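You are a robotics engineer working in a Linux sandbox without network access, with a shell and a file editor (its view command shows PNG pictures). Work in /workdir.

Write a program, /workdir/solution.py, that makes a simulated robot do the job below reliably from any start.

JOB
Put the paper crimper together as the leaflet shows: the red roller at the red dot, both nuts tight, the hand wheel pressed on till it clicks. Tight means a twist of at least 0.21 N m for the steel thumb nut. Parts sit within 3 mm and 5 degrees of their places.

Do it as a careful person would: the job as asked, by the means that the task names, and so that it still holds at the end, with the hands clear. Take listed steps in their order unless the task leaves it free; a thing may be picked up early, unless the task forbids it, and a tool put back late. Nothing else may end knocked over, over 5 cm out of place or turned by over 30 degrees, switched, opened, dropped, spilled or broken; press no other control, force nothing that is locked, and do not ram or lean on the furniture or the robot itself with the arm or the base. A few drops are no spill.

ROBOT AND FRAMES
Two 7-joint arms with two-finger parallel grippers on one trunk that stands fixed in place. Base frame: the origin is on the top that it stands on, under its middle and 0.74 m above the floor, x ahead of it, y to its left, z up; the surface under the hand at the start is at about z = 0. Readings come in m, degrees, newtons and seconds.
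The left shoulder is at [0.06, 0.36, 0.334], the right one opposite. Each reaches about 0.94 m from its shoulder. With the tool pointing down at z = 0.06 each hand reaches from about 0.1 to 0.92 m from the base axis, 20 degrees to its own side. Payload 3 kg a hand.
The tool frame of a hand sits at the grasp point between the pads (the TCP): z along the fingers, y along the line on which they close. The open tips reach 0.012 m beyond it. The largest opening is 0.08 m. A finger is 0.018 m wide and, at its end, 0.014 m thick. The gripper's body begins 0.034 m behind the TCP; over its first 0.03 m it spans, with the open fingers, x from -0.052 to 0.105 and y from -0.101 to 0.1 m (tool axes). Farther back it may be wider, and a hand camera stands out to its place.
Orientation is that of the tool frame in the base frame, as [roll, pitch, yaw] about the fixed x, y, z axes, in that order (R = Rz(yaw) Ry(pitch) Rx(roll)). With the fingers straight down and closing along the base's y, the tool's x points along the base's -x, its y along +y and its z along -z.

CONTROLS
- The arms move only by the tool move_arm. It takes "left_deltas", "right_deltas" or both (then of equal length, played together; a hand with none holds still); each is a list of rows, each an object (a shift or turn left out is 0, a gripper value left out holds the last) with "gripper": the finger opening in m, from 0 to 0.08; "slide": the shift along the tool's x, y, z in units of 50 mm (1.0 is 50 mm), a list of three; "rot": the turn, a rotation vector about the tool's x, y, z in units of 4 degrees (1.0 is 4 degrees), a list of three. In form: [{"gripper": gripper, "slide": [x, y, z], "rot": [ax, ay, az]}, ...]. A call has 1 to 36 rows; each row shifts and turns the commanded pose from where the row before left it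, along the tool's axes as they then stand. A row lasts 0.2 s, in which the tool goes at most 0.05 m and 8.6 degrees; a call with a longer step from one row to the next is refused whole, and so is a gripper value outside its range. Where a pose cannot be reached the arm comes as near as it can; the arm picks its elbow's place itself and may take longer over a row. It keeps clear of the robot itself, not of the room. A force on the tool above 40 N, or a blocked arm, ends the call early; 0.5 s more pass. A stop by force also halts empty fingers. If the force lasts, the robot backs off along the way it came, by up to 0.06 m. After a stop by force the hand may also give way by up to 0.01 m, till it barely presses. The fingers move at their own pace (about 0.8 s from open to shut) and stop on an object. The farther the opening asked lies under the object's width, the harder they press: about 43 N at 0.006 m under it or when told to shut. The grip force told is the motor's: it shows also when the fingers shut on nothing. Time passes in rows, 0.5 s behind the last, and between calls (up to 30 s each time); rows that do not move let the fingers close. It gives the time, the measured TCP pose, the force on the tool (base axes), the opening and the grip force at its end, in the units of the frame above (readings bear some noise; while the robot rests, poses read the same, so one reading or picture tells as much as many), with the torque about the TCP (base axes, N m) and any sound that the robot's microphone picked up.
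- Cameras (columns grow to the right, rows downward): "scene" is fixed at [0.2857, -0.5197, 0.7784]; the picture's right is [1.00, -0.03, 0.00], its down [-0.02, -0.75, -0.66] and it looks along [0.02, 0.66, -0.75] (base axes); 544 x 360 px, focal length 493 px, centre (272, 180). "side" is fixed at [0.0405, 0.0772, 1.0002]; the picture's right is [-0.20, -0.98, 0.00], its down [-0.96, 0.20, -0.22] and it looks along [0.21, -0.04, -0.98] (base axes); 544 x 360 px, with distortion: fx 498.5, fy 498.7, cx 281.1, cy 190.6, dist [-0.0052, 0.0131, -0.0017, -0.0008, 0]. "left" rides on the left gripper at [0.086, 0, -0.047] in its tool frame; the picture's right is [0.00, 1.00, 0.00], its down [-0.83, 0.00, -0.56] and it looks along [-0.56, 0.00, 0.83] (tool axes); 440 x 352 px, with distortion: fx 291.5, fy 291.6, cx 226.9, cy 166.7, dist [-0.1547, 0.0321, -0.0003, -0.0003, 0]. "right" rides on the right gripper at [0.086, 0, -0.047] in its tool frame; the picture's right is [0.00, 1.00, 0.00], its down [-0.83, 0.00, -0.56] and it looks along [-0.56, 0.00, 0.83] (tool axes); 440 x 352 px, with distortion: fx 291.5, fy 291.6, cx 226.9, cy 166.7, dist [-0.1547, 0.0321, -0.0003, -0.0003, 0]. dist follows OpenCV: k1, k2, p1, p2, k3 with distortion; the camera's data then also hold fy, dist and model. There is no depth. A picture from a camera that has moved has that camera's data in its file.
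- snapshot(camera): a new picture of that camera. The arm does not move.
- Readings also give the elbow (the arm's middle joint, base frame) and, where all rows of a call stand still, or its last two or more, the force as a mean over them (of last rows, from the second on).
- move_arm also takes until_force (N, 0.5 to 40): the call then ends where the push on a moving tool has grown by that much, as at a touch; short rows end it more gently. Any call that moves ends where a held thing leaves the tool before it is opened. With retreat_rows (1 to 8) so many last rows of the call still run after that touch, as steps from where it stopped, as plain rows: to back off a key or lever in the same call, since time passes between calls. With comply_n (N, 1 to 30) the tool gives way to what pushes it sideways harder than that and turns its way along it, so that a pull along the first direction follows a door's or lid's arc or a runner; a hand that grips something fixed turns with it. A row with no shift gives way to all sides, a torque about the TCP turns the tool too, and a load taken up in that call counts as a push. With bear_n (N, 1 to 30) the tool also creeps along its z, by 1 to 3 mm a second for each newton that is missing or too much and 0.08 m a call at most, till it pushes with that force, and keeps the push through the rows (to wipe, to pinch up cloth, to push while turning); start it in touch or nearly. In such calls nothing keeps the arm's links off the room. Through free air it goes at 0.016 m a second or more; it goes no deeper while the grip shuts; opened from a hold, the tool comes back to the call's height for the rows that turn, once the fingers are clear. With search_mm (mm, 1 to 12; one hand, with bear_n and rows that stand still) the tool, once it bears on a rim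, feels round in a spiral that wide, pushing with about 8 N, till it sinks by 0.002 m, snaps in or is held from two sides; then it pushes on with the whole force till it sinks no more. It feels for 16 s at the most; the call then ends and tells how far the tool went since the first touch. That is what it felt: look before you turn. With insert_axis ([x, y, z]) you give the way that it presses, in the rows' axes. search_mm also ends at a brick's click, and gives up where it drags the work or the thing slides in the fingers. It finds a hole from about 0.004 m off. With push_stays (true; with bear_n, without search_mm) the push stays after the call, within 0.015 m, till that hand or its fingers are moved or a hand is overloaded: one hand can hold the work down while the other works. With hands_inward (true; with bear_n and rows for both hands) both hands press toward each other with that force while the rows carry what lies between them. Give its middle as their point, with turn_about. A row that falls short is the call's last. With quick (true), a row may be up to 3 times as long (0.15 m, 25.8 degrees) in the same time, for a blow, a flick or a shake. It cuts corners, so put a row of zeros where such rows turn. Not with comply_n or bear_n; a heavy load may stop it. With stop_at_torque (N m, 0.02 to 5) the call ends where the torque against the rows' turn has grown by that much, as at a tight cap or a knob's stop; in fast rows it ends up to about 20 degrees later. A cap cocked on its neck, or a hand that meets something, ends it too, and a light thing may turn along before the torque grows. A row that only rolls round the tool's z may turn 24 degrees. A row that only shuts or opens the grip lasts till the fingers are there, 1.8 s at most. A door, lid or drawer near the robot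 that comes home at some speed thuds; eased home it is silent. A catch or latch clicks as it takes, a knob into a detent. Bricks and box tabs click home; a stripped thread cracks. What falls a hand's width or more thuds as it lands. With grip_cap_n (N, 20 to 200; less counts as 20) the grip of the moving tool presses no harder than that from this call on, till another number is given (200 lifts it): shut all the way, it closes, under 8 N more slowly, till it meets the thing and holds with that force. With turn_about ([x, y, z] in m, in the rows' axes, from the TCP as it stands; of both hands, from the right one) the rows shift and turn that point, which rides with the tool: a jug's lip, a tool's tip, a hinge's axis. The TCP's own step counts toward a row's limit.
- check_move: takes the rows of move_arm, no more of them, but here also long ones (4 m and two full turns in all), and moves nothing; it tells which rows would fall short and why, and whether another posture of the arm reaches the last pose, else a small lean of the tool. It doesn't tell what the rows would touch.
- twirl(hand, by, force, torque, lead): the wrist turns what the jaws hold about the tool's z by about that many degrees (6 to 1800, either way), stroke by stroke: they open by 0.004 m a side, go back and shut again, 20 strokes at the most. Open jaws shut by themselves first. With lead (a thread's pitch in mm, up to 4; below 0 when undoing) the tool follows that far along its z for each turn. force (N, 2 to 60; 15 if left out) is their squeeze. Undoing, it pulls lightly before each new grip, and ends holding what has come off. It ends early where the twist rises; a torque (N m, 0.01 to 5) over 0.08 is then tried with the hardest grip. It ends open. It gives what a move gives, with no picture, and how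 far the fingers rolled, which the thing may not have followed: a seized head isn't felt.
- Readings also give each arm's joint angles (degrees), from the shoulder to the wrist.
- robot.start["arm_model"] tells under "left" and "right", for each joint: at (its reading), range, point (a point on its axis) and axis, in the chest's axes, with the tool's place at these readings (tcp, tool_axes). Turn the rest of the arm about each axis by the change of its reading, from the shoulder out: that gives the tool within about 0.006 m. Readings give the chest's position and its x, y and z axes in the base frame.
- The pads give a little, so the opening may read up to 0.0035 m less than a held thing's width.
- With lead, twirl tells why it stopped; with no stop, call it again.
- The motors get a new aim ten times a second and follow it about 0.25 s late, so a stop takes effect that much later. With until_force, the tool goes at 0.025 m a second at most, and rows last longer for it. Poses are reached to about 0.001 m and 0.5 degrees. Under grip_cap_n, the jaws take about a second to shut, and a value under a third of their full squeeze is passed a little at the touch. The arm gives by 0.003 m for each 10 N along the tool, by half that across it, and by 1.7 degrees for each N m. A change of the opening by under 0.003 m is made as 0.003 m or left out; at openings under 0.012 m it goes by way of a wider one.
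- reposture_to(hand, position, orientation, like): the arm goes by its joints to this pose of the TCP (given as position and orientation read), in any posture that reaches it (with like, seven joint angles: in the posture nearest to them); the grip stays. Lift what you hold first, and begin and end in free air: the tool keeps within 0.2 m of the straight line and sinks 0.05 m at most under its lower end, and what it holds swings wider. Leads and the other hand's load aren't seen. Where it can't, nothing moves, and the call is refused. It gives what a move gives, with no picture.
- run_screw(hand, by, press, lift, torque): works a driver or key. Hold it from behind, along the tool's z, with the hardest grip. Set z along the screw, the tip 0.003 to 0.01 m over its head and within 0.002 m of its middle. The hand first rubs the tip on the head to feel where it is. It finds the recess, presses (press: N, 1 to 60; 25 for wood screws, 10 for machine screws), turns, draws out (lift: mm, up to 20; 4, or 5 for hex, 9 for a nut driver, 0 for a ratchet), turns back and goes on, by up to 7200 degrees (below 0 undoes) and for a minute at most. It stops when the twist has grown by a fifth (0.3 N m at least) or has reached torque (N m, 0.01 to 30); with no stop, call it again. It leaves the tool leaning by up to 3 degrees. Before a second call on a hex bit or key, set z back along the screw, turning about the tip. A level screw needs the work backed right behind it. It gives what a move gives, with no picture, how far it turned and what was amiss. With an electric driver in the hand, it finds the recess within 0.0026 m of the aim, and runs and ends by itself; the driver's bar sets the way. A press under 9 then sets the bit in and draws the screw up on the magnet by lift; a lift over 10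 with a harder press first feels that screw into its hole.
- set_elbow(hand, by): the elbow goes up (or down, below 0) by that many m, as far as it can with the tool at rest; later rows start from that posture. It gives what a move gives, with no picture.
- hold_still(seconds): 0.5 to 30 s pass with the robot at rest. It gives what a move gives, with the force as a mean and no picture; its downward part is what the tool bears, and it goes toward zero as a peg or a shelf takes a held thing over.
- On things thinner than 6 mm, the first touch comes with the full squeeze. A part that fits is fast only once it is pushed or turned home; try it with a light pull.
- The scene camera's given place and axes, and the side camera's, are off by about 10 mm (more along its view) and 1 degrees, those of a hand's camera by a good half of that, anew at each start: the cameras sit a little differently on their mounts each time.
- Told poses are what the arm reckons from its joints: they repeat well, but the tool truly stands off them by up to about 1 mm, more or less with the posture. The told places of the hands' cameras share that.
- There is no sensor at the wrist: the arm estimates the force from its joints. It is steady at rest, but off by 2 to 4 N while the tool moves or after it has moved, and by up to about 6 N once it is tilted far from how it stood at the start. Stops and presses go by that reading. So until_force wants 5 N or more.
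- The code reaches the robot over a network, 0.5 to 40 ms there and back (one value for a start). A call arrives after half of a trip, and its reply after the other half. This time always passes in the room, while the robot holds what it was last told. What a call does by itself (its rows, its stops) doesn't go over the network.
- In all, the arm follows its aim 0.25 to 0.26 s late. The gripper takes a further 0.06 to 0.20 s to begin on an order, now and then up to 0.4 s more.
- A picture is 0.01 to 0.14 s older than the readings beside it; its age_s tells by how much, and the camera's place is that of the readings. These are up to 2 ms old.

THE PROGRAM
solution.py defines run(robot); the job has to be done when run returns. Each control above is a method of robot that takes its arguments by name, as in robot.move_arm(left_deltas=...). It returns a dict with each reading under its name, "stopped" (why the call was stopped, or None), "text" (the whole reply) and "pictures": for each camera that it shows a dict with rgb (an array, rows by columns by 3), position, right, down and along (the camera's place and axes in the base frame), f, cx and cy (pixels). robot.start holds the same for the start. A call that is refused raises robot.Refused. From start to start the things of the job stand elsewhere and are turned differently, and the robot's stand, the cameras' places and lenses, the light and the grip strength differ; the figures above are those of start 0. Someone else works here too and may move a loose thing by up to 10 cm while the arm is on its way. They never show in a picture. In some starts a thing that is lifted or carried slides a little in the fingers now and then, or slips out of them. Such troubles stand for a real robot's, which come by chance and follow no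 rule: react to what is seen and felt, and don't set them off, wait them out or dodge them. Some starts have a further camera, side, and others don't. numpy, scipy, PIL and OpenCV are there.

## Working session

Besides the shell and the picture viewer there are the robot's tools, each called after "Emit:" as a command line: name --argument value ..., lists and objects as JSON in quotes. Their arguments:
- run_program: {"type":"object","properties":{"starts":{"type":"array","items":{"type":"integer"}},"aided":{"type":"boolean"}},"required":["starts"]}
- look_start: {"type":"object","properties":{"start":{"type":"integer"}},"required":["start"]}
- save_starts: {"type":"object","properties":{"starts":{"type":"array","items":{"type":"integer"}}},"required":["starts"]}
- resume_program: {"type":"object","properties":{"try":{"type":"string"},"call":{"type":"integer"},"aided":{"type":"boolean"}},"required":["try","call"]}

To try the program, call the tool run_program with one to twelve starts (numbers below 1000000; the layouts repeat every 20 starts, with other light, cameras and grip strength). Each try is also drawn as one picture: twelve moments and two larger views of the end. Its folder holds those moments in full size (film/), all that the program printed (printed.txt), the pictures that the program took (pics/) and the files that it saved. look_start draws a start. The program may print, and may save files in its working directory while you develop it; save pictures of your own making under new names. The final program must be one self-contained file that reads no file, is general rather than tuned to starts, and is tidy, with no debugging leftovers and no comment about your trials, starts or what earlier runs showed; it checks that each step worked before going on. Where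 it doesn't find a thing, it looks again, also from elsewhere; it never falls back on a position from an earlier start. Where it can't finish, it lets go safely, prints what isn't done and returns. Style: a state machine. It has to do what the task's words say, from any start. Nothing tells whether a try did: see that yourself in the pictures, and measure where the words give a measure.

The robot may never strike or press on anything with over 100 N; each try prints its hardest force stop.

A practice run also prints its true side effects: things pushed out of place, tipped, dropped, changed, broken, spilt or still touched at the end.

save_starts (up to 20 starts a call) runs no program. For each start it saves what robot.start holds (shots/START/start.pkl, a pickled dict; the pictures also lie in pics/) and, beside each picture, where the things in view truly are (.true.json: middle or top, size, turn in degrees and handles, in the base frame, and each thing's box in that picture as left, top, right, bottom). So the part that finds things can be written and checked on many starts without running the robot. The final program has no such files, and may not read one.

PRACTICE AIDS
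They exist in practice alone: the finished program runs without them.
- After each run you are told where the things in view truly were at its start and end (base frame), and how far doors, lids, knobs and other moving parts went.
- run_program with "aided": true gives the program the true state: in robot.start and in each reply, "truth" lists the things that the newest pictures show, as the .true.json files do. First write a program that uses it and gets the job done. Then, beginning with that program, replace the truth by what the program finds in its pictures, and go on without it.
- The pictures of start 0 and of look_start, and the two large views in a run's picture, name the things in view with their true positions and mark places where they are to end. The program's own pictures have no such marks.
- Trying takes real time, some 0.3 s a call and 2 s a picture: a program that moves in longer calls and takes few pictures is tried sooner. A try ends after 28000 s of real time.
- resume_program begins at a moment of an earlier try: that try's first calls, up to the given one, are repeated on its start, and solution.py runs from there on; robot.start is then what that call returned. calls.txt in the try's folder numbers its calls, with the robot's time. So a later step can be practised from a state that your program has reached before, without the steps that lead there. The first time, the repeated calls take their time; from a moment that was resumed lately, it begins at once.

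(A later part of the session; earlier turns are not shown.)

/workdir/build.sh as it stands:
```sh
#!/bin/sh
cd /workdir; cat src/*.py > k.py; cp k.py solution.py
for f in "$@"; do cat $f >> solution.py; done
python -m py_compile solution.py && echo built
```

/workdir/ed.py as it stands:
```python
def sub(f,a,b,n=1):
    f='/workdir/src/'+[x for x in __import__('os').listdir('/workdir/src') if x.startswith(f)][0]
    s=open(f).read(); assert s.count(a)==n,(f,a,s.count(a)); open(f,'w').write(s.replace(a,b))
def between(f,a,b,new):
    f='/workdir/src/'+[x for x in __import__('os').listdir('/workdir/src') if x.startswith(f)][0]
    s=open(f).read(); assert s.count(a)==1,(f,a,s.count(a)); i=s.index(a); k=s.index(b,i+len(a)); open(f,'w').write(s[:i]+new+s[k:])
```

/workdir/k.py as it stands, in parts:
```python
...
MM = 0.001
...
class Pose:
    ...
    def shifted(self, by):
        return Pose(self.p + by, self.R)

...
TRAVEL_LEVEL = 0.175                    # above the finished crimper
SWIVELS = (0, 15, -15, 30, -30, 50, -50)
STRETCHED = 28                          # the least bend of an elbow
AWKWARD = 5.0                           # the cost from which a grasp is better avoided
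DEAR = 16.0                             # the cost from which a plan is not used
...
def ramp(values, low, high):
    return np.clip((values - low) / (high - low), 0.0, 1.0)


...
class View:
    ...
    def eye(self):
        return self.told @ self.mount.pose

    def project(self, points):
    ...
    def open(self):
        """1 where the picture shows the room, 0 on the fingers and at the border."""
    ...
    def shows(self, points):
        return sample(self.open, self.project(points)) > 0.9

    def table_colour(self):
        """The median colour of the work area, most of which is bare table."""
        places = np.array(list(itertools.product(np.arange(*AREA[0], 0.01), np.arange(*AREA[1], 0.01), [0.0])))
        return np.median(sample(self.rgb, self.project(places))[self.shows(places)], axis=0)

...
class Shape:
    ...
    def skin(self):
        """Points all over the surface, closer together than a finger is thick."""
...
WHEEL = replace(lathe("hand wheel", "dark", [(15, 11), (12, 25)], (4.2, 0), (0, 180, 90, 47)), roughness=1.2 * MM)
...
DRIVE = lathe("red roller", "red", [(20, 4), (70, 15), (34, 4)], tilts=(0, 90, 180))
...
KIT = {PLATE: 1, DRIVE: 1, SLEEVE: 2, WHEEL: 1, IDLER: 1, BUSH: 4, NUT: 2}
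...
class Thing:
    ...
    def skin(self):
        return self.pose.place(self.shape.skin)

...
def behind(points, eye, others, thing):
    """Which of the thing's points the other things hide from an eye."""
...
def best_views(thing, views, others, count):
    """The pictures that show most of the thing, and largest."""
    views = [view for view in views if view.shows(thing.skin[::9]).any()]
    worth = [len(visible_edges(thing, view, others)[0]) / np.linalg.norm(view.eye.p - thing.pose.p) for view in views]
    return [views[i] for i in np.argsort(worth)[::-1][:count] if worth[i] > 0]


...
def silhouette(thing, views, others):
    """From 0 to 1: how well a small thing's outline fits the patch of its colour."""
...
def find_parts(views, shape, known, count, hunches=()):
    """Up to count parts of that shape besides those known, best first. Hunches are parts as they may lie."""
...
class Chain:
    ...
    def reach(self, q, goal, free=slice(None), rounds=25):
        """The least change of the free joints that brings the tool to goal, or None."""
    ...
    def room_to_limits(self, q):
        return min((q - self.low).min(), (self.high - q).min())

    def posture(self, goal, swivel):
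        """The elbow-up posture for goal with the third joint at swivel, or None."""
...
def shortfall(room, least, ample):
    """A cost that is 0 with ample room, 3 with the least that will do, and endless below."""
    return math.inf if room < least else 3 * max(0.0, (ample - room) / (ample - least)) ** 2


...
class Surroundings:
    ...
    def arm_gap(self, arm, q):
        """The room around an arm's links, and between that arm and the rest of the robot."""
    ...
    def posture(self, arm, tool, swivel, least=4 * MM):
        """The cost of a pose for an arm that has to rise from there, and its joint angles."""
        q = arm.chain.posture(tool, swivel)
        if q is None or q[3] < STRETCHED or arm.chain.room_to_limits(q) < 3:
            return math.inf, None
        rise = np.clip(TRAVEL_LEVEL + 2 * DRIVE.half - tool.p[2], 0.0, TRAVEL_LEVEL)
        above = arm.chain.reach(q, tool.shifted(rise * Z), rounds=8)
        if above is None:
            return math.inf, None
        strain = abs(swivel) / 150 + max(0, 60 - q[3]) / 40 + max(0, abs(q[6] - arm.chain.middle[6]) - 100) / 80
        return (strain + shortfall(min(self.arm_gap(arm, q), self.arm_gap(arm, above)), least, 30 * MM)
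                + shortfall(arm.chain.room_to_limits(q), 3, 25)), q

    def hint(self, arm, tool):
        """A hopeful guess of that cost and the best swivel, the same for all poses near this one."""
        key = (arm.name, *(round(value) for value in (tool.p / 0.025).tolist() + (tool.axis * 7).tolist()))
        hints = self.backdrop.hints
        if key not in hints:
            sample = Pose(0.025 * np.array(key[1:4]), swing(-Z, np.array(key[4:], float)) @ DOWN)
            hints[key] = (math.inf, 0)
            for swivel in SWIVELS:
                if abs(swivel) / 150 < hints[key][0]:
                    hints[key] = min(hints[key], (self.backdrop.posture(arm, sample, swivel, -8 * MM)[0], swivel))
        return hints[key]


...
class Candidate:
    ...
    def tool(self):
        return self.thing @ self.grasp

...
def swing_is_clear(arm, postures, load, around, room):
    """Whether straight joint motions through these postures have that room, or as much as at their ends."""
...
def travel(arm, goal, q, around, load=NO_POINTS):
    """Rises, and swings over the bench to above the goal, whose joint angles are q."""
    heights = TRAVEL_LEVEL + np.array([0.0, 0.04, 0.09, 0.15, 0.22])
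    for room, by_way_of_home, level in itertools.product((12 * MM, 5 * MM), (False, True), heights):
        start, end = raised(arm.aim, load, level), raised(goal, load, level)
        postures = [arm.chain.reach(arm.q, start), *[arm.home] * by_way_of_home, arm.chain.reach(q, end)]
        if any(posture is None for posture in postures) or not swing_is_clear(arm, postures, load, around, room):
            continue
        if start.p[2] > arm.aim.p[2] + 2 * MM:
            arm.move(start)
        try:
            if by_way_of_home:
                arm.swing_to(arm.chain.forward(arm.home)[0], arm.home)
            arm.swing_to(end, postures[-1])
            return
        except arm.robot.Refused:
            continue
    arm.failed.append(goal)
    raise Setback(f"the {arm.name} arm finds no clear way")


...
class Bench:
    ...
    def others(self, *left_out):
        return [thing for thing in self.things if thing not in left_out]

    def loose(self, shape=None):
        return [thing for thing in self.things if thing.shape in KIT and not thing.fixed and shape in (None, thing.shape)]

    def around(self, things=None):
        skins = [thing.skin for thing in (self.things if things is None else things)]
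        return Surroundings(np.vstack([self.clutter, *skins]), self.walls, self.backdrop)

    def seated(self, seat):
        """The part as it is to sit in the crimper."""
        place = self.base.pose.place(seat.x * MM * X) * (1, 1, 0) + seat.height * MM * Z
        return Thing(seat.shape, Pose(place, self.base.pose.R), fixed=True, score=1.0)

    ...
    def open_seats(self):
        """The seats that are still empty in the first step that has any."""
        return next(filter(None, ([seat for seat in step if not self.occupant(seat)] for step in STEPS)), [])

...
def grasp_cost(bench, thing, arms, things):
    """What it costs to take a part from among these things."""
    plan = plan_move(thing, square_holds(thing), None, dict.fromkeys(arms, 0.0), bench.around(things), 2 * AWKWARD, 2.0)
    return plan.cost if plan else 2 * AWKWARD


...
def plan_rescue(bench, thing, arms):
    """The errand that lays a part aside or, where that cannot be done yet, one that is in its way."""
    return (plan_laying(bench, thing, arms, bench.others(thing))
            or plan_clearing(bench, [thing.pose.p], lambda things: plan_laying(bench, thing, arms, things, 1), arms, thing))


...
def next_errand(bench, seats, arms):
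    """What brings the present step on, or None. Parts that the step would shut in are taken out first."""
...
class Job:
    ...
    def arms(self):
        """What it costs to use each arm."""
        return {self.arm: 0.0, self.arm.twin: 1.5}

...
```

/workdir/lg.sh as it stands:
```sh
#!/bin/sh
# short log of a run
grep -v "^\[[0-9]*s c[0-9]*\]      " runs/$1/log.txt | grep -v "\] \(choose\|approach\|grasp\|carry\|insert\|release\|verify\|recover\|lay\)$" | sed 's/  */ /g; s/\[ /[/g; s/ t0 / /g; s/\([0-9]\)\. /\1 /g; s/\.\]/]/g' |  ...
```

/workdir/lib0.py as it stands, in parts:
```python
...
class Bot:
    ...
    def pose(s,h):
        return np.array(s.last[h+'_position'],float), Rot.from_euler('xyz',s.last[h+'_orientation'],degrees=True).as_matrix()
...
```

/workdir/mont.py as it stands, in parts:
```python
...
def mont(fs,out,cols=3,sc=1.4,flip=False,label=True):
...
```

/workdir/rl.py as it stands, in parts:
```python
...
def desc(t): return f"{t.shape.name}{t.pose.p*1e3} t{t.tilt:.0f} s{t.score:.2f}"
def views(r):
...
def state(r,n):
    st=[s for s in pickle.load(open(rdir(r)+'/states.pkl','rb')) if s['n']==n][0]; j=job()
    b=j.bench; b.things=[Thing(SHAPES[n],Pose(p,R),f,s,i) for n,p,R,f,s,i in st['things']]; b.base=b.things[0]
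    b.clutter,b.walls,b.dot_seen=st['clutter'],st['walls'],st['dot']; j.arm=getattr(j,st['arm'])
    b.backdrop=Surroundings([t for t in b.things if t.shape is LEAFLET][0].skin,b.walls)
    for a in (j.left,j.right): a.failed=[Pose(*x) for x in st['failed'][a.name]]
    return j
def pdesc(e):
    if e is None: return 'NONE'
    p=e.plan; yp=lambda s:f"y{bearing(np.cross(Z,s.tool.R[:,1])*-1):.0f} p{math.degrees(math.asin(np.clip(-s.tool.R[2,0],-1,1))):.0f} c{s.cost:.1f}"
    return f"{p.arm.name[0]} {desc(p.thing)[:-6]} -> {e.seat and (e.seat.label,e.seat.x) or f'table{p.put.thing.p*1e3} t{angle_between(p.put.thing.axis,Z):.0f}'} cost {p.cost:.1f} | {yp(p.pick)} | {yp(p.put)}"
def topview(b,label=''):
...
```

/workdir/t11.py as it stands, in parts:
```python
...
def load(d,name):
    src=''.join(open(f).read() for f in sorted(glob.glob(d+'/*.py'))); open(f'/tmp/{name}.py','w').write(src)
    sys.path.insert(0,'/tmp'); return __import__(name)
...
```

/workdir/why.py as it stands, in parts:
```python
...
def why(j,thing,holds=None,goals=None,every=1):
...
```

```bash
cd /workdir && cat > t30.py <<'E'
from rl import *
import sys
for r,n in [a.split(':') for a in sys.argv[1:]]:
    j=state(r,int(n)); e=next_errand(j.bench,j.bench.open_seats(),j.arms()); print(r,n,pdesc(e))
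    if not e: continue
    p=e.plan; a=p.arm; ar=j.bench.around(j.bench.others(p.thing))
    for s in (p.pick,p.put):
        q=s.q; print('  ',s.tool.p*1e3,q)
        for rise in (.05,.1,.15,.2,.25):
            q=a.chain.reach(q,s.tool.shifted(rise*Z))
            if q is None: print('     none'); break
            print('     ',rise,q,'lim %.0f gap %.0f'%(a.chain.room_to_limits(q),ar.arm_gap(a,q)*1e3))
E
python - <<'E'
import pickle
for r in ('032_start7','032_start6','032_start9'): print([s['n'] for s in pickle.load(open(f'/workdir/runs/{r}/states.pkl','rb'))])
E
./lg.sh 032_start7 220 | grep PLAN | head -7; ./lg.sh 032_start6 220 | grep PLAN | head -10
```

```text
[34, 55, 75, 90, 162, 182, 202, 222, 242, 265, 283, 301, 319, 337, 357, 377, 395]
[34, 53, 73, 93, 114, 134, 166, 186, 219, 239, 254, 273, 305, 327, 331, 364, 390, 403]
[34, 53, 73, 88, 121, 153, 162, 194, 213, 233, 253, 273, 293, 308, 341, 355, 388, 422, 436, 469, 502, 522, 583, 616, 677, 699, 719, 739, 759, 779, 799, 819, 839]
[88s c34] PLAN 20s right bush[287.8 177.4 8 ] s0.68 -> ('lower bush', -15.5) cost 3.1 hold [0 0 14] | yaw20 pit-0 o35 c0.5 | yaw70 pit-0 o35 c1.4
[123s c55] PLAN 17s right bush[307.7 115.5 8 ] s0.67 -> ('lower bush', 15.5) cost 3.8 hold [0 0 14] | yaw-0 pit-0 o35 c0.1 | yaw60 pit-0 o35 c2.5
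[139s c75] PLAN 3s left red roller[487.5 -27.8 15 ] t90 s0.53 -> ('red roller', -15.5) cost 10.7 hold [6.2 0 11.8] | yaw-0 pit-28 o44 c2.6 | yaw-10 pit62 o44 c4.7
[150s c90] PLAN 1s left red roller[487.3 -28.1 15 ] t90 s0.51 -> ('red roller', -15.5) cost 10.7 hold [6.2 0 11.8] | yaw-1 pit-28 o44 c2.6 | yaw-10 pit62 o44 c4.7
[183s c162] PLAN 1s left red roller[255.5 100.3 15 ] t90 s0.49 -> ('red roller', -15.5) cost 5.0 hold [-18.3 0 8.2] | yaw-180 pit16 o44 c1.7 | yaw170 pit-74 o44 c2.1
[198s c182] PLAN 1s left idle roller[582 370.1 55 ] s0.50 -> ('idle roller', 15.5) cost 0.2 hold [0 0 49] | yaw-0 pit-0 o22 c0.0 | yaw-110 pit-0 o22 c0.0
[210s c202] PLAN 1s left sleeve[453.4 -181.9 66 ] s0.85 -> ('sleeve', -66) cost 1.7 hold [0 0 39] | yaw-0 pit-0 o32 c0.0 | yaw-130 pit-0 o32 c1.3
[88s c34] PLAN 4s right bush[338.9 73 26 ] s0.69 -> ('lower bush', 15.5) cost 3.4 hold [0 0 14] | yaw80 pit-0 o35 c0.0 | yaw-120 pit-0 o35 c2.2
[133s c53] PLAN 26s right bush[201.8 -97.4 8 ] s0.72 -> ('lower bush', -15.5) cost 6.3 hold [-0.5 0 14 ] | yaw-50 pit-8 o35 c0.9 | yaw70 pit-8 o35 c4.2
[149s c73] PLAN 1s right red roller[397.1 3.1 62 ] s0.66 -> ('red roller', -15.5) cost 0.2 hold [0 0 47] | yaw-0 pit-0 o22 c0.0 | yaw-0 pit-0 o22 c0.0
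[160s c93] PLAN 2s left idle roller[493.8 354.7 55 ] s0.48 -> ('idle roller', 15.5) cost 2.2 hold [0 0 49] | yaw-0 pit-0 o22 c0.0 | yaw-120 pit-0 o22 c0.5
[173s c114] PLAN 1s left sleeve[335.1 -202.3 66 ] s0.85 -> ('sleeve', -66) cost 1.8 hold [0 0 39] | yaw-0 pit-0 o32 c0.1 | yaw-130 pit-0 o32 c1.3
[190s c134] PLAN 3s left sleeve[420.4 324.5 66 ] s0.83 -> ('sleeve', 66) cost 2.3 hold [-4.6 0 41.2] | yaw-0 pit-8 o32 c0.6 | yaw-50 pit-8 o32 c1.1
[207s c166] PLAN 1s right plate[169.9 92 5 ] s0.74 -> ('plate', 0) cost 2.6 hold [0 0 8.5] | yaw-147 pit-0 o54 c1.1 | yaw90 pit-0 o54 c0.0
[236s c186] PLAN 12s right bush[327.7 12.6 26 ] s0.76 -> table[210 10 8] cost 9.8 hold [-2.6 0 12.8] | yaw180 pit-48 o35 c4.2 | yaw-90 pit-48 o35 c4.4
[260s c219] PLAN 6s right bush[210 10.7 8 ] s0.77 -> ('upper bush', -15.5) cost 2.9 hold [-0.5 0 14 ] | yaw-0 pit-8 o35 c0.5 | yaw30 pit-8 o35 c1.3
[280s c239] PLAN 7s left bush[325.4 215.8 8 ] t180 s0.68 -> table[210 55 12.5] t110 cost 15.4 hold [-2.8 0 9.8] | yaw180 pit-44 o35 c5.8 | yaw-90 pit26 o35 c5.1
```

```bash
cd /workdir && ./build.sh; export OMP_NUM_THREADS=1 OPENBLAS_NUM_THREADS=1; timeout 500 python t30.py 032_start7:90 032_start7:283 032_start6:239 032_start6:403; sed -n '/c239\]/,/c261\]/p' runs/032_start6/log.txt | cut -c1-200
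```

```text
built
032_start7 90 l red roller[487.3 -28.1  15. ] t90 -> ('red roller', -15.5) cost 10.7 | y-1 p-28 c2.6 | y-10 p62 c4.7
   [498.3 -28.2  22.5] [37.2 45.6  0.  96.8 18.5 62.1 24.4]
      0.05 [37.2 39.8 -0.3 98.4 18.  66.  25.5] lim 59 gap 81
      0.1 [37.3 34.7 -0.6 98.9 17.4 70.5 26.8] lim 64 gap 81
      0.15 [37.2 30.2 -0.8 98.3 16.9 75.5 28.2] lim 69 gap 81
      0.2 [37.1 26.4 -0.9 96.5 16.5 80.9 29.6] lim 73 gap 81
      0.25 [36.9 23.5 -0.9 93.4 16.2 86.7 31.1] lim 75 gap 80
   [401.5  61.2  80. ] [  51.8   16.9    0.   151.3 -132.9   53.5 -189.8]
      0.05 [  51.4    6.9   -0.7  154.1 -129.9   48.5 -196.4] lim 13 gap 53
      0.1 [  50.8   -2.7   -1.5  156.  -125.5   43.4 -204.5] lim 4 gap 55
      0.15 [  49.9  -11.7   -2.1  157.  -119.5   38.8 -214.4] lim -5 gap 55
      0.2 [  48.8  -19.7   -2.4  157.3 -111.7   35.  -225.7] lim -17 gap 49
      0.25 [  47.8  -26.7   -2.3  156.9 -102.1   32.4 -238.1] lim -29 gap 20
032_start7 283 l plate[254.8 305.2   5. ] t0 -> ('plate', 0) cost 5.2 | y78 p-10 c3.0 | y-90 p-10 c0.2
   [268.  368.8  14.9] [-22.5  17.4  30.  166.2 107.7   1.4 -23. ]
      0.05 [-32.5  -7.9  44.4 180.   70.3  16.5  20.4] lim -6 gap 22
      0.1 [-29.7 -34.9  41.9 184.5  57.4  39.5  34.1] lim -11 gap 4
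      0.15 [-29.7 -54.8  36.6 184.5  47.   58.6  40.4] lim -10 gap 9
      0.2 [-32.1 -66.1  31.1 181.   38.8  72.4  42.9] lim -7 gap 30
      0.25 [-35.  -71.   26.2 175.5  32.8  82.1  43.9] lim -2 gap 22
   [408.9  10.4 112.9] [ 46.4  15.8   0.  133.2 -11.   38.8 -34.5]
      0.05 [ 46.2   9.5   0.5 132.8  -9.7  45.5 -35.9] lim 41 gap 70
      0.1 [ 46.2   4.    0.8 131.3  -8.7  52.4 -37.2] lim 43 gap 76
      0.15 [ 46.2  -0.4   1.  128.5  -7.9  59.5 -38.3] lim 45 gap 73
      0.2 [ 46.3  -3.8   1.  124.7  -7.3  66.7 -39.3] lim 49 gap 71
      0.25 [ 46.4  -6.1   1.1 119.8  -6.9  73.8 -40.1] lim 54 gap 69
032_start6 239 l bush[325.4 215.8   8. ] t180 -> table[210.   55.   12.5] t110 cost 15.5 | y180 p-44 c5.8 | y-90 p26 c5.1
   [320.6 215.8  17. ] [  21.7   16.7   15.   167.  -142.3   49.1   -2.1]
      0.05 [  20.8    2.    15.6  170.8 -138.    38.7   -7.5] lim 3 gap 44
      0.1 [  19.3  -13.2   15.   173.8 -131.5   27.3  -17.1] lim 0 gap 24
      0.15 [  14.6  -29.    15.3  176.7 -119.2   15.4  -34. ] lim -3 gap 14
      0.2 [  9.2 -49.   16.9 185.9 -75.9   4.7 -80.6] lim -12 gap -39
      0.25 [  32.9  -63.7   -3.   187.7  -57.8   28.  -103.6] lim -14 gap -74
   [210.   61.8  20.1] [  82.6   17.9  -15.   154.9  140.5   21.5 -160.3]
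      0.05 [  81.8    6.6  -12.9  158.5  131.9   14.  -151.2] lim 16 gap 33
      0.1 [  82.8   -5.6  -10.6  163.6  113.6    7.4 -130.3] lim 10 gap 35
      0.15 [ 82.8 -21.4 -10.6 174.6  66.8   4.3 -83.8] lim -1 gap 20
      0.2 [ 63.  -35.7   4.  177.6  42.3  18.4 -61.5] lim -4 gap -14
      0.25 [ 55.3 -46.4   8.2 175.2  35.   32.  -54.8] lim -1 gap -51
032_start6 403 l bush[210.3  56.2   8. ] t180 -> table[210.   55.   12.5] t110 cost 8.8 | y-90 p24 c1.7 | y90 p-46 c4.9
   [210.3  60.4  16.6] [  83.7   19.1  -15.   153.6  139.3   19.6 -157.9]
      0.05 [  82.4    7.9  -12.3  157.5  129.9   12.4 -148.1] lim 17 gap 32
      0.1 [  82.6   -4.3   -9.2  163.3  109.4    6.4 -125. ] lim 11 gap 33
      0.15 [ 79.5 -20.2  -7.7 174.6  60.7   5.3 -77.9] lim -1 gap 18
      0.2 [ 62.  -34.4   4.7 176.8  39.2  19.2 -58.8] lim -3 gap -6
      0.25 [ 55.2 -44.8   8.4 174.4  32.5  32.6 -52.7] lim -0 gap -44
   [210.   61.6  19.5] [ 18.8  21.6  30.  160.4 145.5  38.8 -11.6]
      0.05 [ 16.6   6.6  38.3 165.3 141.5  36.    3.7] lim 9 gap 40
      0.1 [ 18.5 -11.9  44.3 170.5 133.1  36.4  26.7] lim 4 gap 57
      0.15 [ 26.3 -28.9  41.7 174.7 121.3  37.4  49. ] lim -1 gap 51
      0.2 [ 34.2 -42.2  34.9 177.4 106.1  37.4  68. ] lim -3 gap 35
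      0.25 [ 38.2 -53.3  28.4 178.4  89.2  39.5  84.8] lim -4 gap -17
[273s c239]   seating 0.68 bush[358.1  59.5 109. ] t0 s0.77 1
[273s c239]   seating 0.68 bush[358.1  59.5 109. ] t0 s1.00 1
[273s c239]   true seat [0.9 0.5 0. ] 0
[273s c239] choose
[280s c239]   PLAN 7s left bush[325.4 215.8   8. ] t180 s0.68 -> table[210.   55.   12.5] t110 cost 15.4 hold [-2.8  0.   9.8] | yaw180 pit-44 o35 c5.8 | yaw-90 pit26 o35 c5.1
[280s c239] inspect
[282s c240]      move_ r [359.8  60.2 187.7] w34.7 F [1.2, -0.3, -0.1]    
[283s c241]      repos r [349.9 216.2 186.9] w34.7 F [1.8, -2.0, 0.0]    
[283s c243]      move_ r [349.2 215.4 136.4] w34.7 F [0.5, 0.0, 1.6]    
[284s c245]      move_ r [349.1 215.1 186.8] w34.7 F [-0.5, -1.0, 1.3]    
[284s c246]      repos r [325.4 199.7 186.7] w34.7 F [1.0, 1.0, 0.7]    
[285s c248]      move_ r [325.7 199.6  95.7] w34.7 F [-0.3, 1.2, -0.7]    
[286s c250]      move_ r [325.2 199.3 187.8] w34.7 F [-0.4, 0.4, 0.9]    
[286s c251]      repos r [309.5 215.8 187. ] w34.7 F [1.0, -0.5, 0.5]    
[287s c253]      move_ r [309.  216.4  96. ] w34.7 F [1.4, -1.7, 0.8]    
[287s c254]   walls [692.3 533. ] dot True base [358.1  75.    9. ] 90.0 hand wheel[421.7 170.   13.5] t0 s0.54; nut[314.2 -61.3   9. ] t0 s0.69; nut[196.9 240.3   9. ] t0 s0.60; bush[324.5 215.5   8.
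[287s c254] choose
[292s c254]   PLAN 5s left bush[324.5 215.5   8. ] t180 s0.73 -> table[210.   55.   12.5] t110 cost 15.6 hold [-2.8  0.   9.8] | yaw180 pit-44 o35 c6.0 | yaw-90 pit26 o35 c5.1
[292s c254] approach
[293s c255]      move_ r [309.3 215.4 187.2] w34.7 F [1.4, -0.5, 0.4]    
[294s c256]      repos r [ 339.4 -420.5  550.3] w34.7 F [-1.6, -0.7, -0.1]    
[294s c257]    REFUSED reposture_to it found no way there; nothing moved
[295s c258]      repos l [319.8 215.5 229.9] w79.9 F [0.5, -1.6, -0.8]    
[296s c259]      move_ l [319.9 215.6 229.9] w34.3 F [0.6, -1.5, -0.6]    
[296s c261]    check left hand would fall short: row 1, 2, 3, 4, 5, 6, 7, 8 (row 1: the arm would meet the robot's body; short by 0.007 m and 0.0 degrees; another posture of the arm reaches the last p
```

```bash
cd /workdir && python - <<'E'
from ed import *
between('50','''        q = arm.chain.posture(tool, swivel)
        if q is None or q[3]''','''    def hint''','''        chain, q = arm.chain, arm.chain.posture(tool, swivel)
        if q is None or q[3] < STRETCHED or chain.room_to_limits(q) < 3:
            return math.inf, None
        way, rise = [q], np.clip(TRAVEL_LEVEL + 2 * DRIVE.half - tool.p[2], 0.0, TRAVEL_LEVEL)
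        for share in (0.4, 0.7, 1.0) if q[3] > FOLDED else (1.0,):
            way.append(chain.reach(way[-1], tool.shifted(share * rise * Z), rounds=8))
            if way[-1] is None or chain.room_to_limits(way[-1]) < 1.5:
                return math.inf, None
        strain = abs(swivel) / 150 + max(0, 60 - q[3]) / 40 + max(0, abs(q[6] - chain.middle[6]) - 100) / 80
        return (strain + shortfall(min(self.arm_gap(arm, step) for step in way), least, 30 * MM)
                + shortfall(min(map(chain.room_to_limits, way)), 1.5, 20)), q

''')
sub('05','''STRETCHED = 28                          # the least bend of an elbow
''','''STRETCHED, FOLDED = 28, 145             # the bends of an elbow between which it is at ease
''')
sub('60','''        if any(posture is None for posture in postures) or not swing_is_clear(arm, postures, load, around, room):
            continue
''','''        if any(posture is None for posture in postures) or arm.chain.room_to_limits(postures[-1]) < 0:
            continue
        if not swing_is_clear(arm, postures, load, around, room):
            continue
''')
E
./build.sh; ./lg.sh 032_start9 200 | grep "PLAN\|SETBACK" | head -32 | cut -d' ' -f2- | cut -c1-150; cat dry.py why.py
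```

```text
built
c34] PLAN 4s right bush[407.5 180.7 26 ] s0.65 -> ('lower bush', -15.5) cost 2.9 hold [0 0 14] | yaw50 pit-0 o35 c0.4 | yaw70 pit-0 o35 c1.4
c53] PLAN 14s right bush[299.7 -96.2 18 ] s0.67 -> ('lower bush', 15.5) cost 4.2 hold [0 0 14] | yaw-0 pit-0 o35 c0.5 | yaw60 pit-0 o35 c2.5
c73] PLAN 4s right red roller[511.9 90.2 15 ] t90 s0.42 -> table[255 145 15] t90 cost 3.4 hold [-0 7 18] | yaw-10 pit-10 o80 c2.0 | yaw0 pit-10 o80 c0
c88] PLAN 3s right red roller[512 90.3 15 ] t90 s0.40 -> table[255 145 15] t90 cost 3.4 hold [0 7 18] | yaw-11 pit-10 o80 c2.0 | yaw-0 pit-10 o80 c0.4
c121] PLAN 2s right red roller[252.7 145.2 15.3] t90 s0.45 -> ('red roller', -15.5) cost 5.3 hold [-19 0 3] | yaw-90 pit-0 o44 c1.2 | yaw-170 pit-90 o
c133] SETBACK the right hand did not arrive (stopped in row 5 (right hand): the held thing left the tool; the commanded pose is now the measured one)
c153] PLAN 1s right red roller[264.5 220.6 15 ] t90 s0.53 -> ('red roller', -15.5) cost 4.5 hold [-18.3 0 8.2] | yaw106 pit16 o44 c0.5 | yaw-170 pit-7
c162] PLAN 1s right red roller[264.3 220.3 15 ] t90 s0.40 -> ('red roller', -15.5) cost 4.9 hold [-18.8 0 5.6] | yaw106 pit8 o44 c0.4 | yaw180 pit-82 
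c194] PLAN 1s right idle roller[492.5 266.1 55 ] s0.51 -> ('idle roller', 15.5) cost 0.2 hold [0 0 49] | yaw-0 pit-0 o22 c0.0 | yaw70 pit-0 o22 c0.0
c213] PLAN 2s right sleeve[476.7 -80.2 66 ] s0.85 -> ('sleeve', -66) cost 1.7 hold [0 0 39] | yaw-0 pit-0 o32 c0.0 | yaw50 pit-0 o32 c1.3
c233] PLAN 4s right sleeve[416.9 411.4 66 ] s0.74 -> ('sleeve', 66) cost 2.6 hold [9.1 0 37.7] | yaw80 pit16 o32 c1.0 | yaw60 pit16 o32 c1.2
c253] PLAN 1s right plate[283.9 -28.3 5 ] s0.70 -> ('plate', 0) cost 0.3 hold [0 0 8.5] | yaw115 pit-0 o54 c0.3 | yaw90 pit-0 o54 c0.0
c273] PLAN 6s right bush[286.6 322.5 8 ] s0.73 -> ('upper bush', -15.5) cost 3.1 hold [-0.5 0 14 ] | yaw40 pit-8 o35 c0.6 | yaw30 pit-8 o35 c1.3
c293] PLAN 17s right bush[457.4 17.5 10.4] t90 s0.47 -> table[255 70 10.4] t90 cost 2.3 hold [0 -1.1 8.5] | yaw90 pit0 o36 c1.4 | yaw-164 pit0 o36 c0.
c308] PLAN 11s right bush[457.1 18.1 10.4] t90 s0.55 -> table[255 70 10.4] t90 cost 2.0 hold [0 -1.1 3 ] | yaw90 pit0 o36 c1.5 | yaw-163 pit0 o36 c0.3
c321] SETBACK the right arm was stopped on its way (stopped (right hand): the held thing left the tool; the commanded pose is now the measured one)
c341] PLAN 8s right bush[316.8 241.9 8 ] t180 s0.66 -> table[225 -50 12.5] t110 cost 11.8 hold [-0.3 0 9.6] | yaw10 pit20 o35 c2.7 | yaw90 pit-50 o35 
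c355] PLAN 5s right bush[316.8 241.8 8 ] t180 s0.67 -> table[225 -50 12.5] t110 cost 11.7 hold [-0.3 0 9.6] | yaw10 pit20 o35 c2.7 | yaw90 pit-50 o35 
c388] PLAN 4s right bush[235.8 -46.3 10.4] t90 s0.63 -> table[240 -50 9.6] t21 cost 6.7 hold [-3.2 0 7.4] | yaw91 pit24 o35 c1.5 | yaw-0 pit-45 o35 c4
c401] SETBACK the right arm was stopped on its way (stopped (right hand): the held thing left the tool; the commanded pose is now the measured one)
c422] PLAN 6s right bush[234.3 7.4 8 ] t180 s0.64 -> table[240 10 12.5] t110 cost 7.5 hold [-0.4 0 9.6] | yaw110 pit24 o35 c1.2 | yaw90 pit-46 o35 c4.
c436] PLAN 5s right bush[234.1 7.3 8 ] t180 s0.62 -> table[240 10 12.5] t110 cost 7.5 hold [-0.4 0 9.6] | yaw110 pit24 o35 c1.2 | yaw90 pit-46 o35 c4.
c469] PLAN 3s right bush[243.1 13 10.4] t90 s0.60 -> table[240 10 9.6] t21 cost 6.1 hold [2.5 0 10.9] | yaw-90 pit-44 o35 c2.2 | yaw135 pit25 o35 c3.3
c502] PLAN 3s right bush[242.8 4.9 8 ] s0.74 -> ('upper bush', 15.5) cost 1.8 hold [0 0 14] | yaw-0 pit-0 o35 c0.2 | yaw50 pit-0 o35 c0.4
c522] PLAN 0s right nut[284.3 255.1 9 ] s0.65 -> ('thumb nut', -66) cost 2.2 hold [0 0 6.5] | yaw20 pit-0 o41 c2.0 | yaw-0 pit-0 o41 c0.0
c583] PLAN 0s right nut[412.7 45.8 9 ] s0.66 -> table[300 -5 9] cost 3.4 hold [-1 0 6.4] | yaw-40 pit-16 o41 c2.8 | yaw-0 pit-16 o41 c0.4
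c616] PLAN 0s right nut[300.2 -5.3 9 ] s0.46 -> ('thumb nut', 66) cost 0.3 hold [0 0 6.5] | yaw-0 pit-0 o41 c0.0 | yaw-0 pit-0 o41 c0.1
c677] SETBACK there is no way to bring the hand wheel to its place
c699] SETBACK there is no way to bring the hand wheel to its place
c719] SETBACK there is no way to bring the hand wheel to its place
c739] SETBACK there is no way to bring the hand wheel to its place
c759] SETBACK there is no way to bring the hand wheel to its place
from rl import *
import sys
def bench_of(i,flip=False):
    if i==8: j=state('024',112)
    elif i in (3,5,10,14,18,19): j=state(f'025_start{i}',34)
    else:
        j=job(i); T,wall,cl=pickle.load(open(f'v/found{i}.pkl','rb')); b=j.bench
        b.things=[Thing(SHAPES[n],Pose(p,R),n in('base','leaflet'),.7) for n,p,R in T]; b.base=b.things[0]; b.clutter=cl
        lf=[t for t in b.things if t.shape is LEAFLET][0]; b.walls=np.array([lf.skin[:,0].max()+.005,wall])
        for s in b.loose(SLEEVE):
            if upright(s) and s.foot>.02: b.things.append(replace(resting(PEG,s.pose.p,s.foot),fixed=True))
        b.backdrop=Surroundings(lf.skin,b.walls)
    c=j.bench.clutter; j.bench.clutter=c[np.abs((c[:,2]*1000+1)%15-1)<.5]
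    if flip: j.bench.base.pose=Pose(j.bench.base.pose.p,j.bench.base.pose.R@about(Z,180))
    return j
def basin(shape,t):
    return 0 if t<29 else 57 if t<71 else 90 if t<117 else 180
def dry(j,verbose=True):
    b=j.bench; T=0; n=0; out=[]
    while (seats:=b.open_seats()) and n<25:
        t=time.time(); e=next_errand(b,seats,j.arms()); dt=time.time()-t; T+=dt; n+=1
        if verbose or e is None or e.seat is None or dt>5 or e.plan.cost>8: print(f'  {dt:.1f}s',seats[0].label if e is None else '',pdesc(e),flush=True)
        if e is None: break
        p=e.plan; j.arm=p.arm; out.append(p.arm.name[0]+'%.0f'%p.cost)
        if e.seat: p.thing.pose=b.seated(e.seat).pose; p.thing.fixed=True
        else:
            a=p.put.thing.axis; t=angle_between(a,Z)
            p.thing.pose=resting(p.thing.shape,p.put.thing.p,0,basin(p.thing.shape,t),bearing(a)).pose if p.thing.shape.is_small else p.put.thing
    print('total %.0fs'%T,n,'errands',' '.join(out),'DONE' if not b.open_seats() else 'FAILED',flush=True)
if __name__=='__main__':
    for a in sys.argv[2:]:
        print('==',a); dry(bench_of(int(a.rstrip('f')),a.endswith('f')),sys.argv[1]=='v')
from dry import *
from collections import Counter
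def reason(arm,o):
    ar=o.around
    if ar.hand_gap(o.tool)<.0025: return 'hand'
    if o.fingers[0]==math.inf: return 'fingers'
    if not o.open_above: return 'above'
    g,sw=ar.hint(arm,o.tool)
    ex=min(ar.posture(arm,o.tool,s)[0] for s in SWIVELS)
    if ex<math.inf: return 'OK' if g<math.inf and ar.posture(arm,o.tool,sw)[0]<math.inf else 'hint-missed'
    qs=[q for s in SWIVELS if (q:=arm.chain.posture(o.tool,s)) is not None]
    if not qs: return 'noik'
    qs=[q for q in qs if q[3]>STRETCHED]
    if not qs: return 'stretched'
    q2=[q for q in qs if arm.chain.room_to_limits(q)>3]
    if not q2: return 'limit'
    return 'armgap' if max(ar.arm_gap(arm,q) for q in q2)<.004 else 'rise'
def why(j,thing,holds=None,goals=None,every=1):
    ar=j.bench.around(j.bench.others(thing))
    for arm in (j.left,j.right):
        c=Counter(); ok=[]
        for h in (holds or square_holds(thing))[::every]:
            for o in (goals or h.starts).candidates(h,ar):
                r=reason(arm,o); c[r]+=1
                if r in('OK','hint-missed'): ok.append(round(math.degrees(math.asin(np.clip(-o.tool.R[2,0],-1,1)))))
        print('  ',arm.name,desc(thing),dict(c),sorted(set(ok)))
def until(i,label):
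    j=bench_of(i); b=j.bench
    while (seats:=b.open_seats()):
        e=next_errand(b,seats,j.arms())
        if e is None: return j,seats
        p=e.plan; j.arm=p.arm
        if e.seat: p.thing.pose=b.seated(e.seat).pose; p.thing.fixed=True
        else:
            a=p.put.thing.axis; t=angle_between(a,Z)
            p.thing.pose=resting(p.thing.shape,p.put.thing.p,0,basin(p.thing.shape,t),bearing(a)).pose if p.thing.shape.is_small else p.put.thing
if __name__=='__main__':
    ims=[]
    for i in map(int,sys.argv[1:]):
        j,seats=until(i,''); print(i,seats[0].label); ims.append(topview(j.bench,str(i)))
        for t in j.bench.loose(seats[0].shape): why(j,t)
    ims+=[ims[0]*0]*(len(ims)%2)
    cv2.imwrite('v/m.png',np.vstack([np.hstack(ims[k:k+2]) for k in range(0,len(ims),2)]))
```

```bash
cd /workdir && cat > t31.py <<'E'
from why import *
for n in (34,153,194,213,233,253,273,502,522,616,677):
    j=state('032_start9',n); b=j.bench; seats=b.open_seats(); w=b.loose(WHEEL)[0]; arms=j.arms()
    standing=b.others(*b.loose())
    print(n,seats[0].label,'now %.1f later %.1f'%(grasp_cost(b,w,arms,standing),grasp_cost(b,w,arms,standing+[b.seated(s) for s in seats])),'all %.1f'%grasp_cost(b,w,arms,b.others(w)),flush=True)
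print(pdesc(plan_rescue(b,w,arms))); why(j,w,every=3)
cv2.imwrite('/tmp/m.png',topview(b))
E
export OMP_NUM_THREADS=1 OPENBLAS_NUM_THREADS=1; timeout 500 python t31.py
```

```text
34 lower bush now 10.0 later 10.0 all 10.0
153 red roller now 10.0 later 10.0 all 10.0
194 idle roller now 10.0 later 10.0 all 10.0
213 sleeve now 10.0 later 10.0 all 10.0
233 sleeve now 10.0 later 10.0 all 10.0
253 plate now 10.0 later 10.0 all 10.0
273 upper bush now 10.0 later 10.0 all 10.0
502 upper bush now 10.0 later 10.0 all 10.0
522 thumb nut now 10.0 later 10.0 all 10.0
616 thumb nut now 10.0 later 10.0 all 10.0
677 hand wheel now 10.0 later 10.0 all 10.0
NONE
   left hand wheel[720.3  14.9  16.8] t45 s0.50 {'hand': 354} []
   right hand wheel[720.3  14.9  16.8] t45 s0.50 {'hand': 354} []
```

View /workdir/runs/032_start9/film.png

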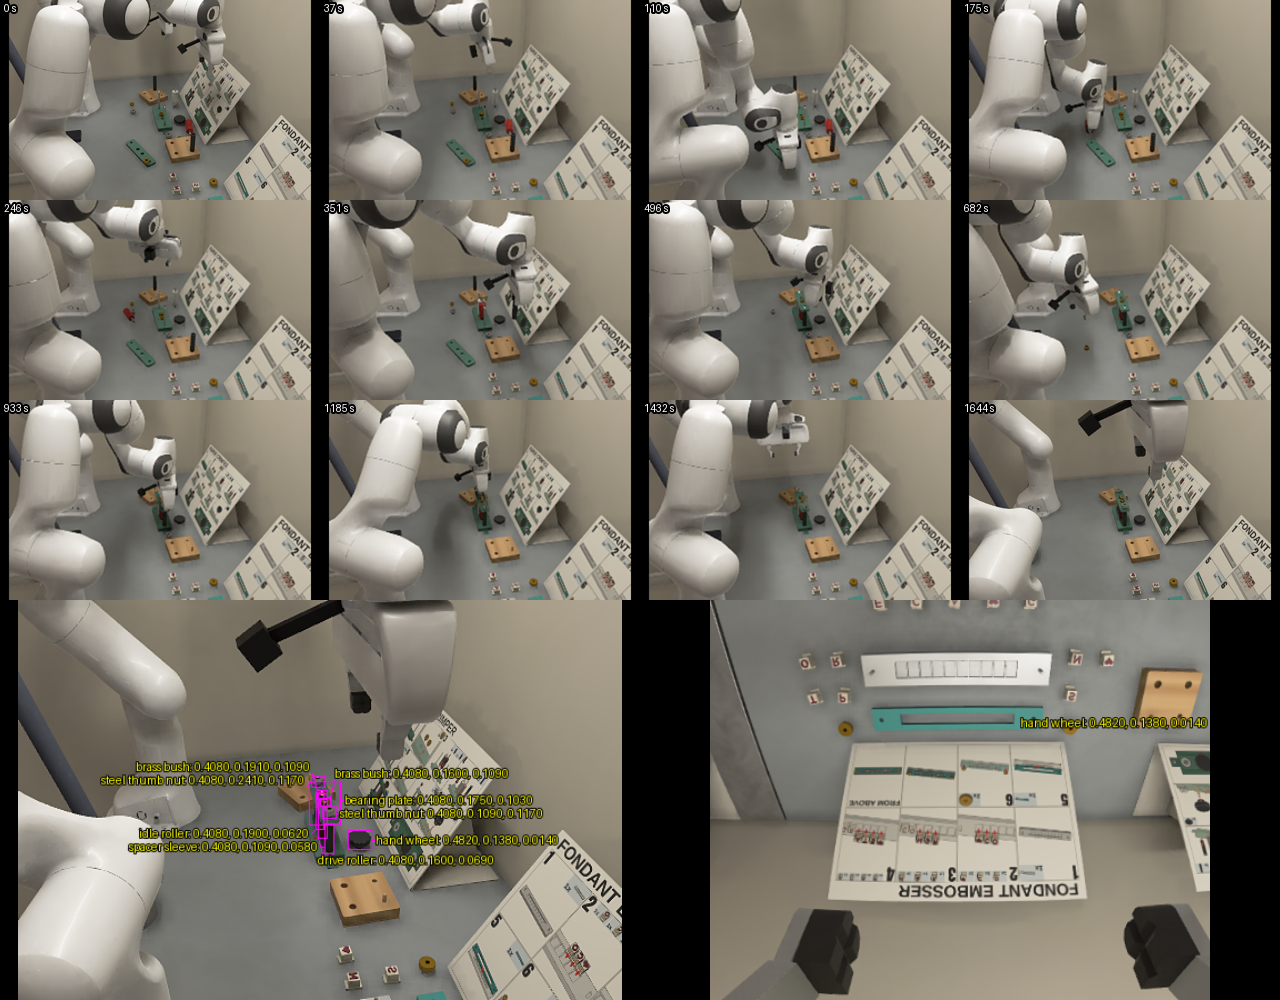

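```bash
cd /workdir && cat > t32.py <<'E'
from rl import *; from mont import mont
import sys,k
ims=[]
def sils(t,V,K):
    out=[]
    for lo,hi in ((.8,.55),(.6,.4),(.5,.3)):
        for v in V:
            r,g,b=cv2.split(v.image+np.float32(0.03)); v.cues['dark']=ramp(cv2.max(r,g),lo,hi).astype(np.float32)
        out.append('%.2f'%silhouette(t,V,K))
    for v in V: v.cues.pop('dark')
    return out
for r in sys.argv[1:]:
    A=views(r); V=[v for v in A if v.tag=='begin']
    for v in V:
        if v.mount.grey is None: v.mount.grey=np.median([u.table_colour() for u in V if u.mount is v.mount],axis=0)
    V=[v for v in V if v.mount.error.any()]
    K=[t for t in [v for v in A if v.tag!='begin'][0].things if t.shape is not WHEEL]
    F=find_parts(V,WHEEL,K,3)
    for t in F:
        W=best_views(t,V,K,7); print(r,desc(t),sils(t,W,K),flush=True)
    for t in F[:2]:
        for v in best_views(t,V,K,2):
            c=v.project(t.pose.p).astype(int); s=50; ims.append(np.clip(cv2.getRectSubPix(v.image,(100,100),tuple(map(float,c)))[:,:,::-1]*130,0,255).astype(np.uint8))
mont(ims,'/tmp/m.png',8,1.5)
E
export OMP_NUM_THREADS=1 OPENBLAS_NUM_THREADS=1; timeout 550 python t32.py 032_start9 032_start6 032_start17 032_start7 031_start11 031_start12 031_start15 029_start13
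```

```text
032_start9 hand wheel[482.1 136.3  13.5] t0 s0.53 ['0.64', '0.29', '0.12']
032_start9 hand wheel[720.3  14.9  16.8] t45 s0.50 ['0.28', '0.03', '0.00']
032_start6 hand wheel[421.2 169.8  13.5] t0 s0.54 ['0.58', '0.36', '0.14']
032_start17 hand wheel[491.1  12.8  13.5] t0 s0.56 ['0.52', '0.22', '0.11']
032_start17 hand wheel[715.7 270.3  17.3] t47 s0.26 ['0.37', '0.14', '0.03']
032_start7 hand wheel[488.9 139.2  13.5] t0 s0.57 ['0.63', '0.28', '0.11']
031_start11 hand wheel[492.1 160.1  13.5] t0 s0.55 ['0.62', '0.26', '0.09']
031_start11 hand wheel[ 83.  448.1  25. ] t90 s0.25 ['0.23', '0.16', '0.05']
031_start12 hand wheel[483.9 156.9  13.5] t0 s0.59 ['0.66', '0.26', '0.07']
031_start15 hand wheel[477.9 157.2  13.5] t0 s0.57 ['0.59', '0.24', '0.07']
031_start15 hand wheel[715.2  90.6  17.3] t47 s0.26 ['0.26', '0.00', '0.00']
029_start13 hand wheel[490.8 121.4  13.5] t0 s0.55 ['0.62', '0.23', '0.09']
```

View /tmp/m.png

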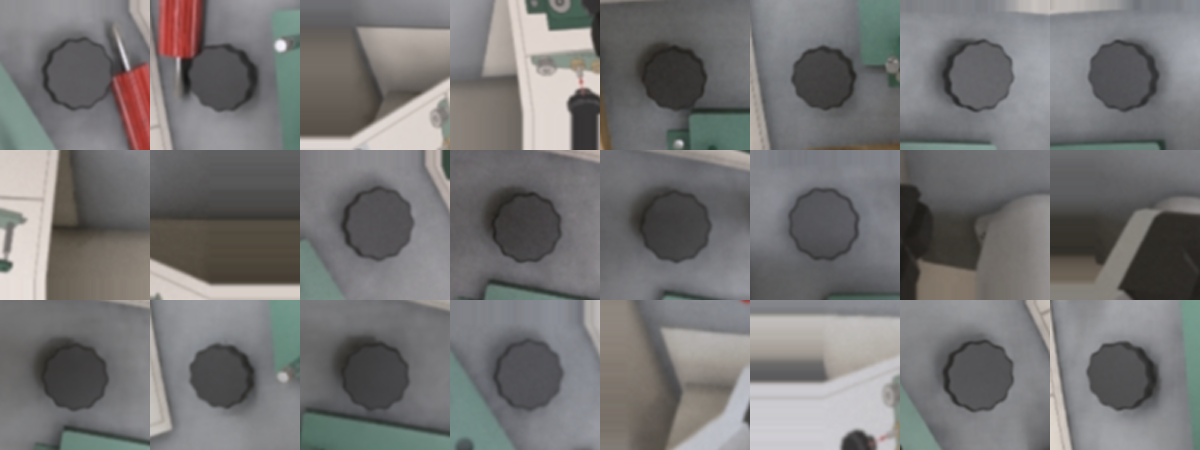

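```bash
cd /workdir && cat > t33.py <<'E'
from rl import *
import sys
def showing(thing,view,others):
    points = thing.skin[::5]
    return (view.shows(points) & ~behind(points, view.eye.p, others, thing)).mean()
for r in sys.argv[1:]:
    A=views(r); V=[v for v in A if v.tag=='begin']
    K=[v for v in A if v.tag!='begin'][0].things
    print(r,*['%s %.2f/%.2f'%(t.shape.name[:4],*sorted(showing(t,v,K) for v in V)[-2:]) for t in K if t.shape in KIT])
E
export OMP_NUM_THREADS=1 OPENBLAS_NUM_THREADS=1; timeout 550 python t33.py 032_start9 032_start6 032_start17 032_start7 031_start11 031_start12 031_start15 029_start13 029_start8
```

```text
032_start9 plat 0.97/0.97 red  1.00/1.00 slee 0.99/0.99 slee 0.97/0.97 hand 0.15/1.00 idle 1.00/1.00 bush 1.00/1.00 bush 1.00/1.00 bush 1.00/1.00 bush 1.00/1.00 nut 1.00/1.00 nut 1.00/1.00
032_start6 plat 1.00/1.00 red  1.00/1.00 slee 0.97/0.99 slee 0.99/0.99 hand 1.00/1.00 idle 1.00/1.00 bush 1.00/1.00 bush 1.00/1.00 bush 1.00/1.00 bush 1.00/1.00 nut 1.00/1.00 nut 1.00/1.00
032_start17 plat 1.00/1.00 red  1.00/1.00 slee 0.99/0.99 slee 0.99/0.99 hand 1.00/1.00 idle 1.00/1.00 bush 1.00/1.00 bush 1.00/1.00 bush 1.00/1.00 bush 1.00/1.00 nut 1.00/1.00 nut 1.00/1.00
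032_start7 plat 1.00/1.00 red  1.00/1.00 slee 0.99/0.99 slee 0.99/0.99 hand 1.00/1.00 idle 1.00/1.00 bush 1.00/1.00 bush 1.00/1.00 bush 1.00/1.00 bush 1.00/1.00 nut 1.00/1.00 nut 1.00/1.00
031_start11 plat 1.00/1.00 red  1.00/1.00 slee 0.97/0.99 slee 0.99/0.99 hand 1.00/1.00 idle 1.00/1.00 bush 1.00/1.00 bush 1.00/1.00 bush 1.00/1.00 bush 1.00/1.00 nut 1.00/1.00 nut 1.00/1.00
031_start12 plat 1.00/1.00 red  1.00/1.00 slee 0.97/0.99 slee 0.99/0.99 hand 1.00/1.00 idle 1.00/1.00 bush 1.00/1.00 bush 1.00/1.00 bush 1.00/1.00 bush 1.00/1.00 nut 1.00/1.00 nut 1.00/1.00
031_start15 plat 0.95/0.96 red  1.00/1.00 slee 0.97/0.99 slee 0.99/0.99 hand 1.00/1.00 idle 0.89/0.89 bush 1.00/1.00 bush 1.00/1.00 bush 1.00/1.00 bush 1.00/1.00 nut 1.00/1.00 nut 1.00/1.00
029_start13 plat 1.00/1.00 red  1.00/1.00 slee 0.99/0.99 slee 0.99/0.99 hand 1.00/1.00 idle 0.89/0.89 bush 1.00/1.00 bush 1.00/1.00 bush 1.00/1.00 bush 1.00/1.00 nut 1.00/1.00 nut 0.87/0.89
029_start8 plat 1.00/1.00 red  1.00/1.00 slee 0.97/0.99 slee 0.97/0.97 hand 1.00/1.00 idle 1.00/1.00 bush 1.00/1.00 bush 1.00/1.00 bush 1.00/1.00 bush 1.00/1.00 nut 1.00/1.00 nut 1.00/1.00
```

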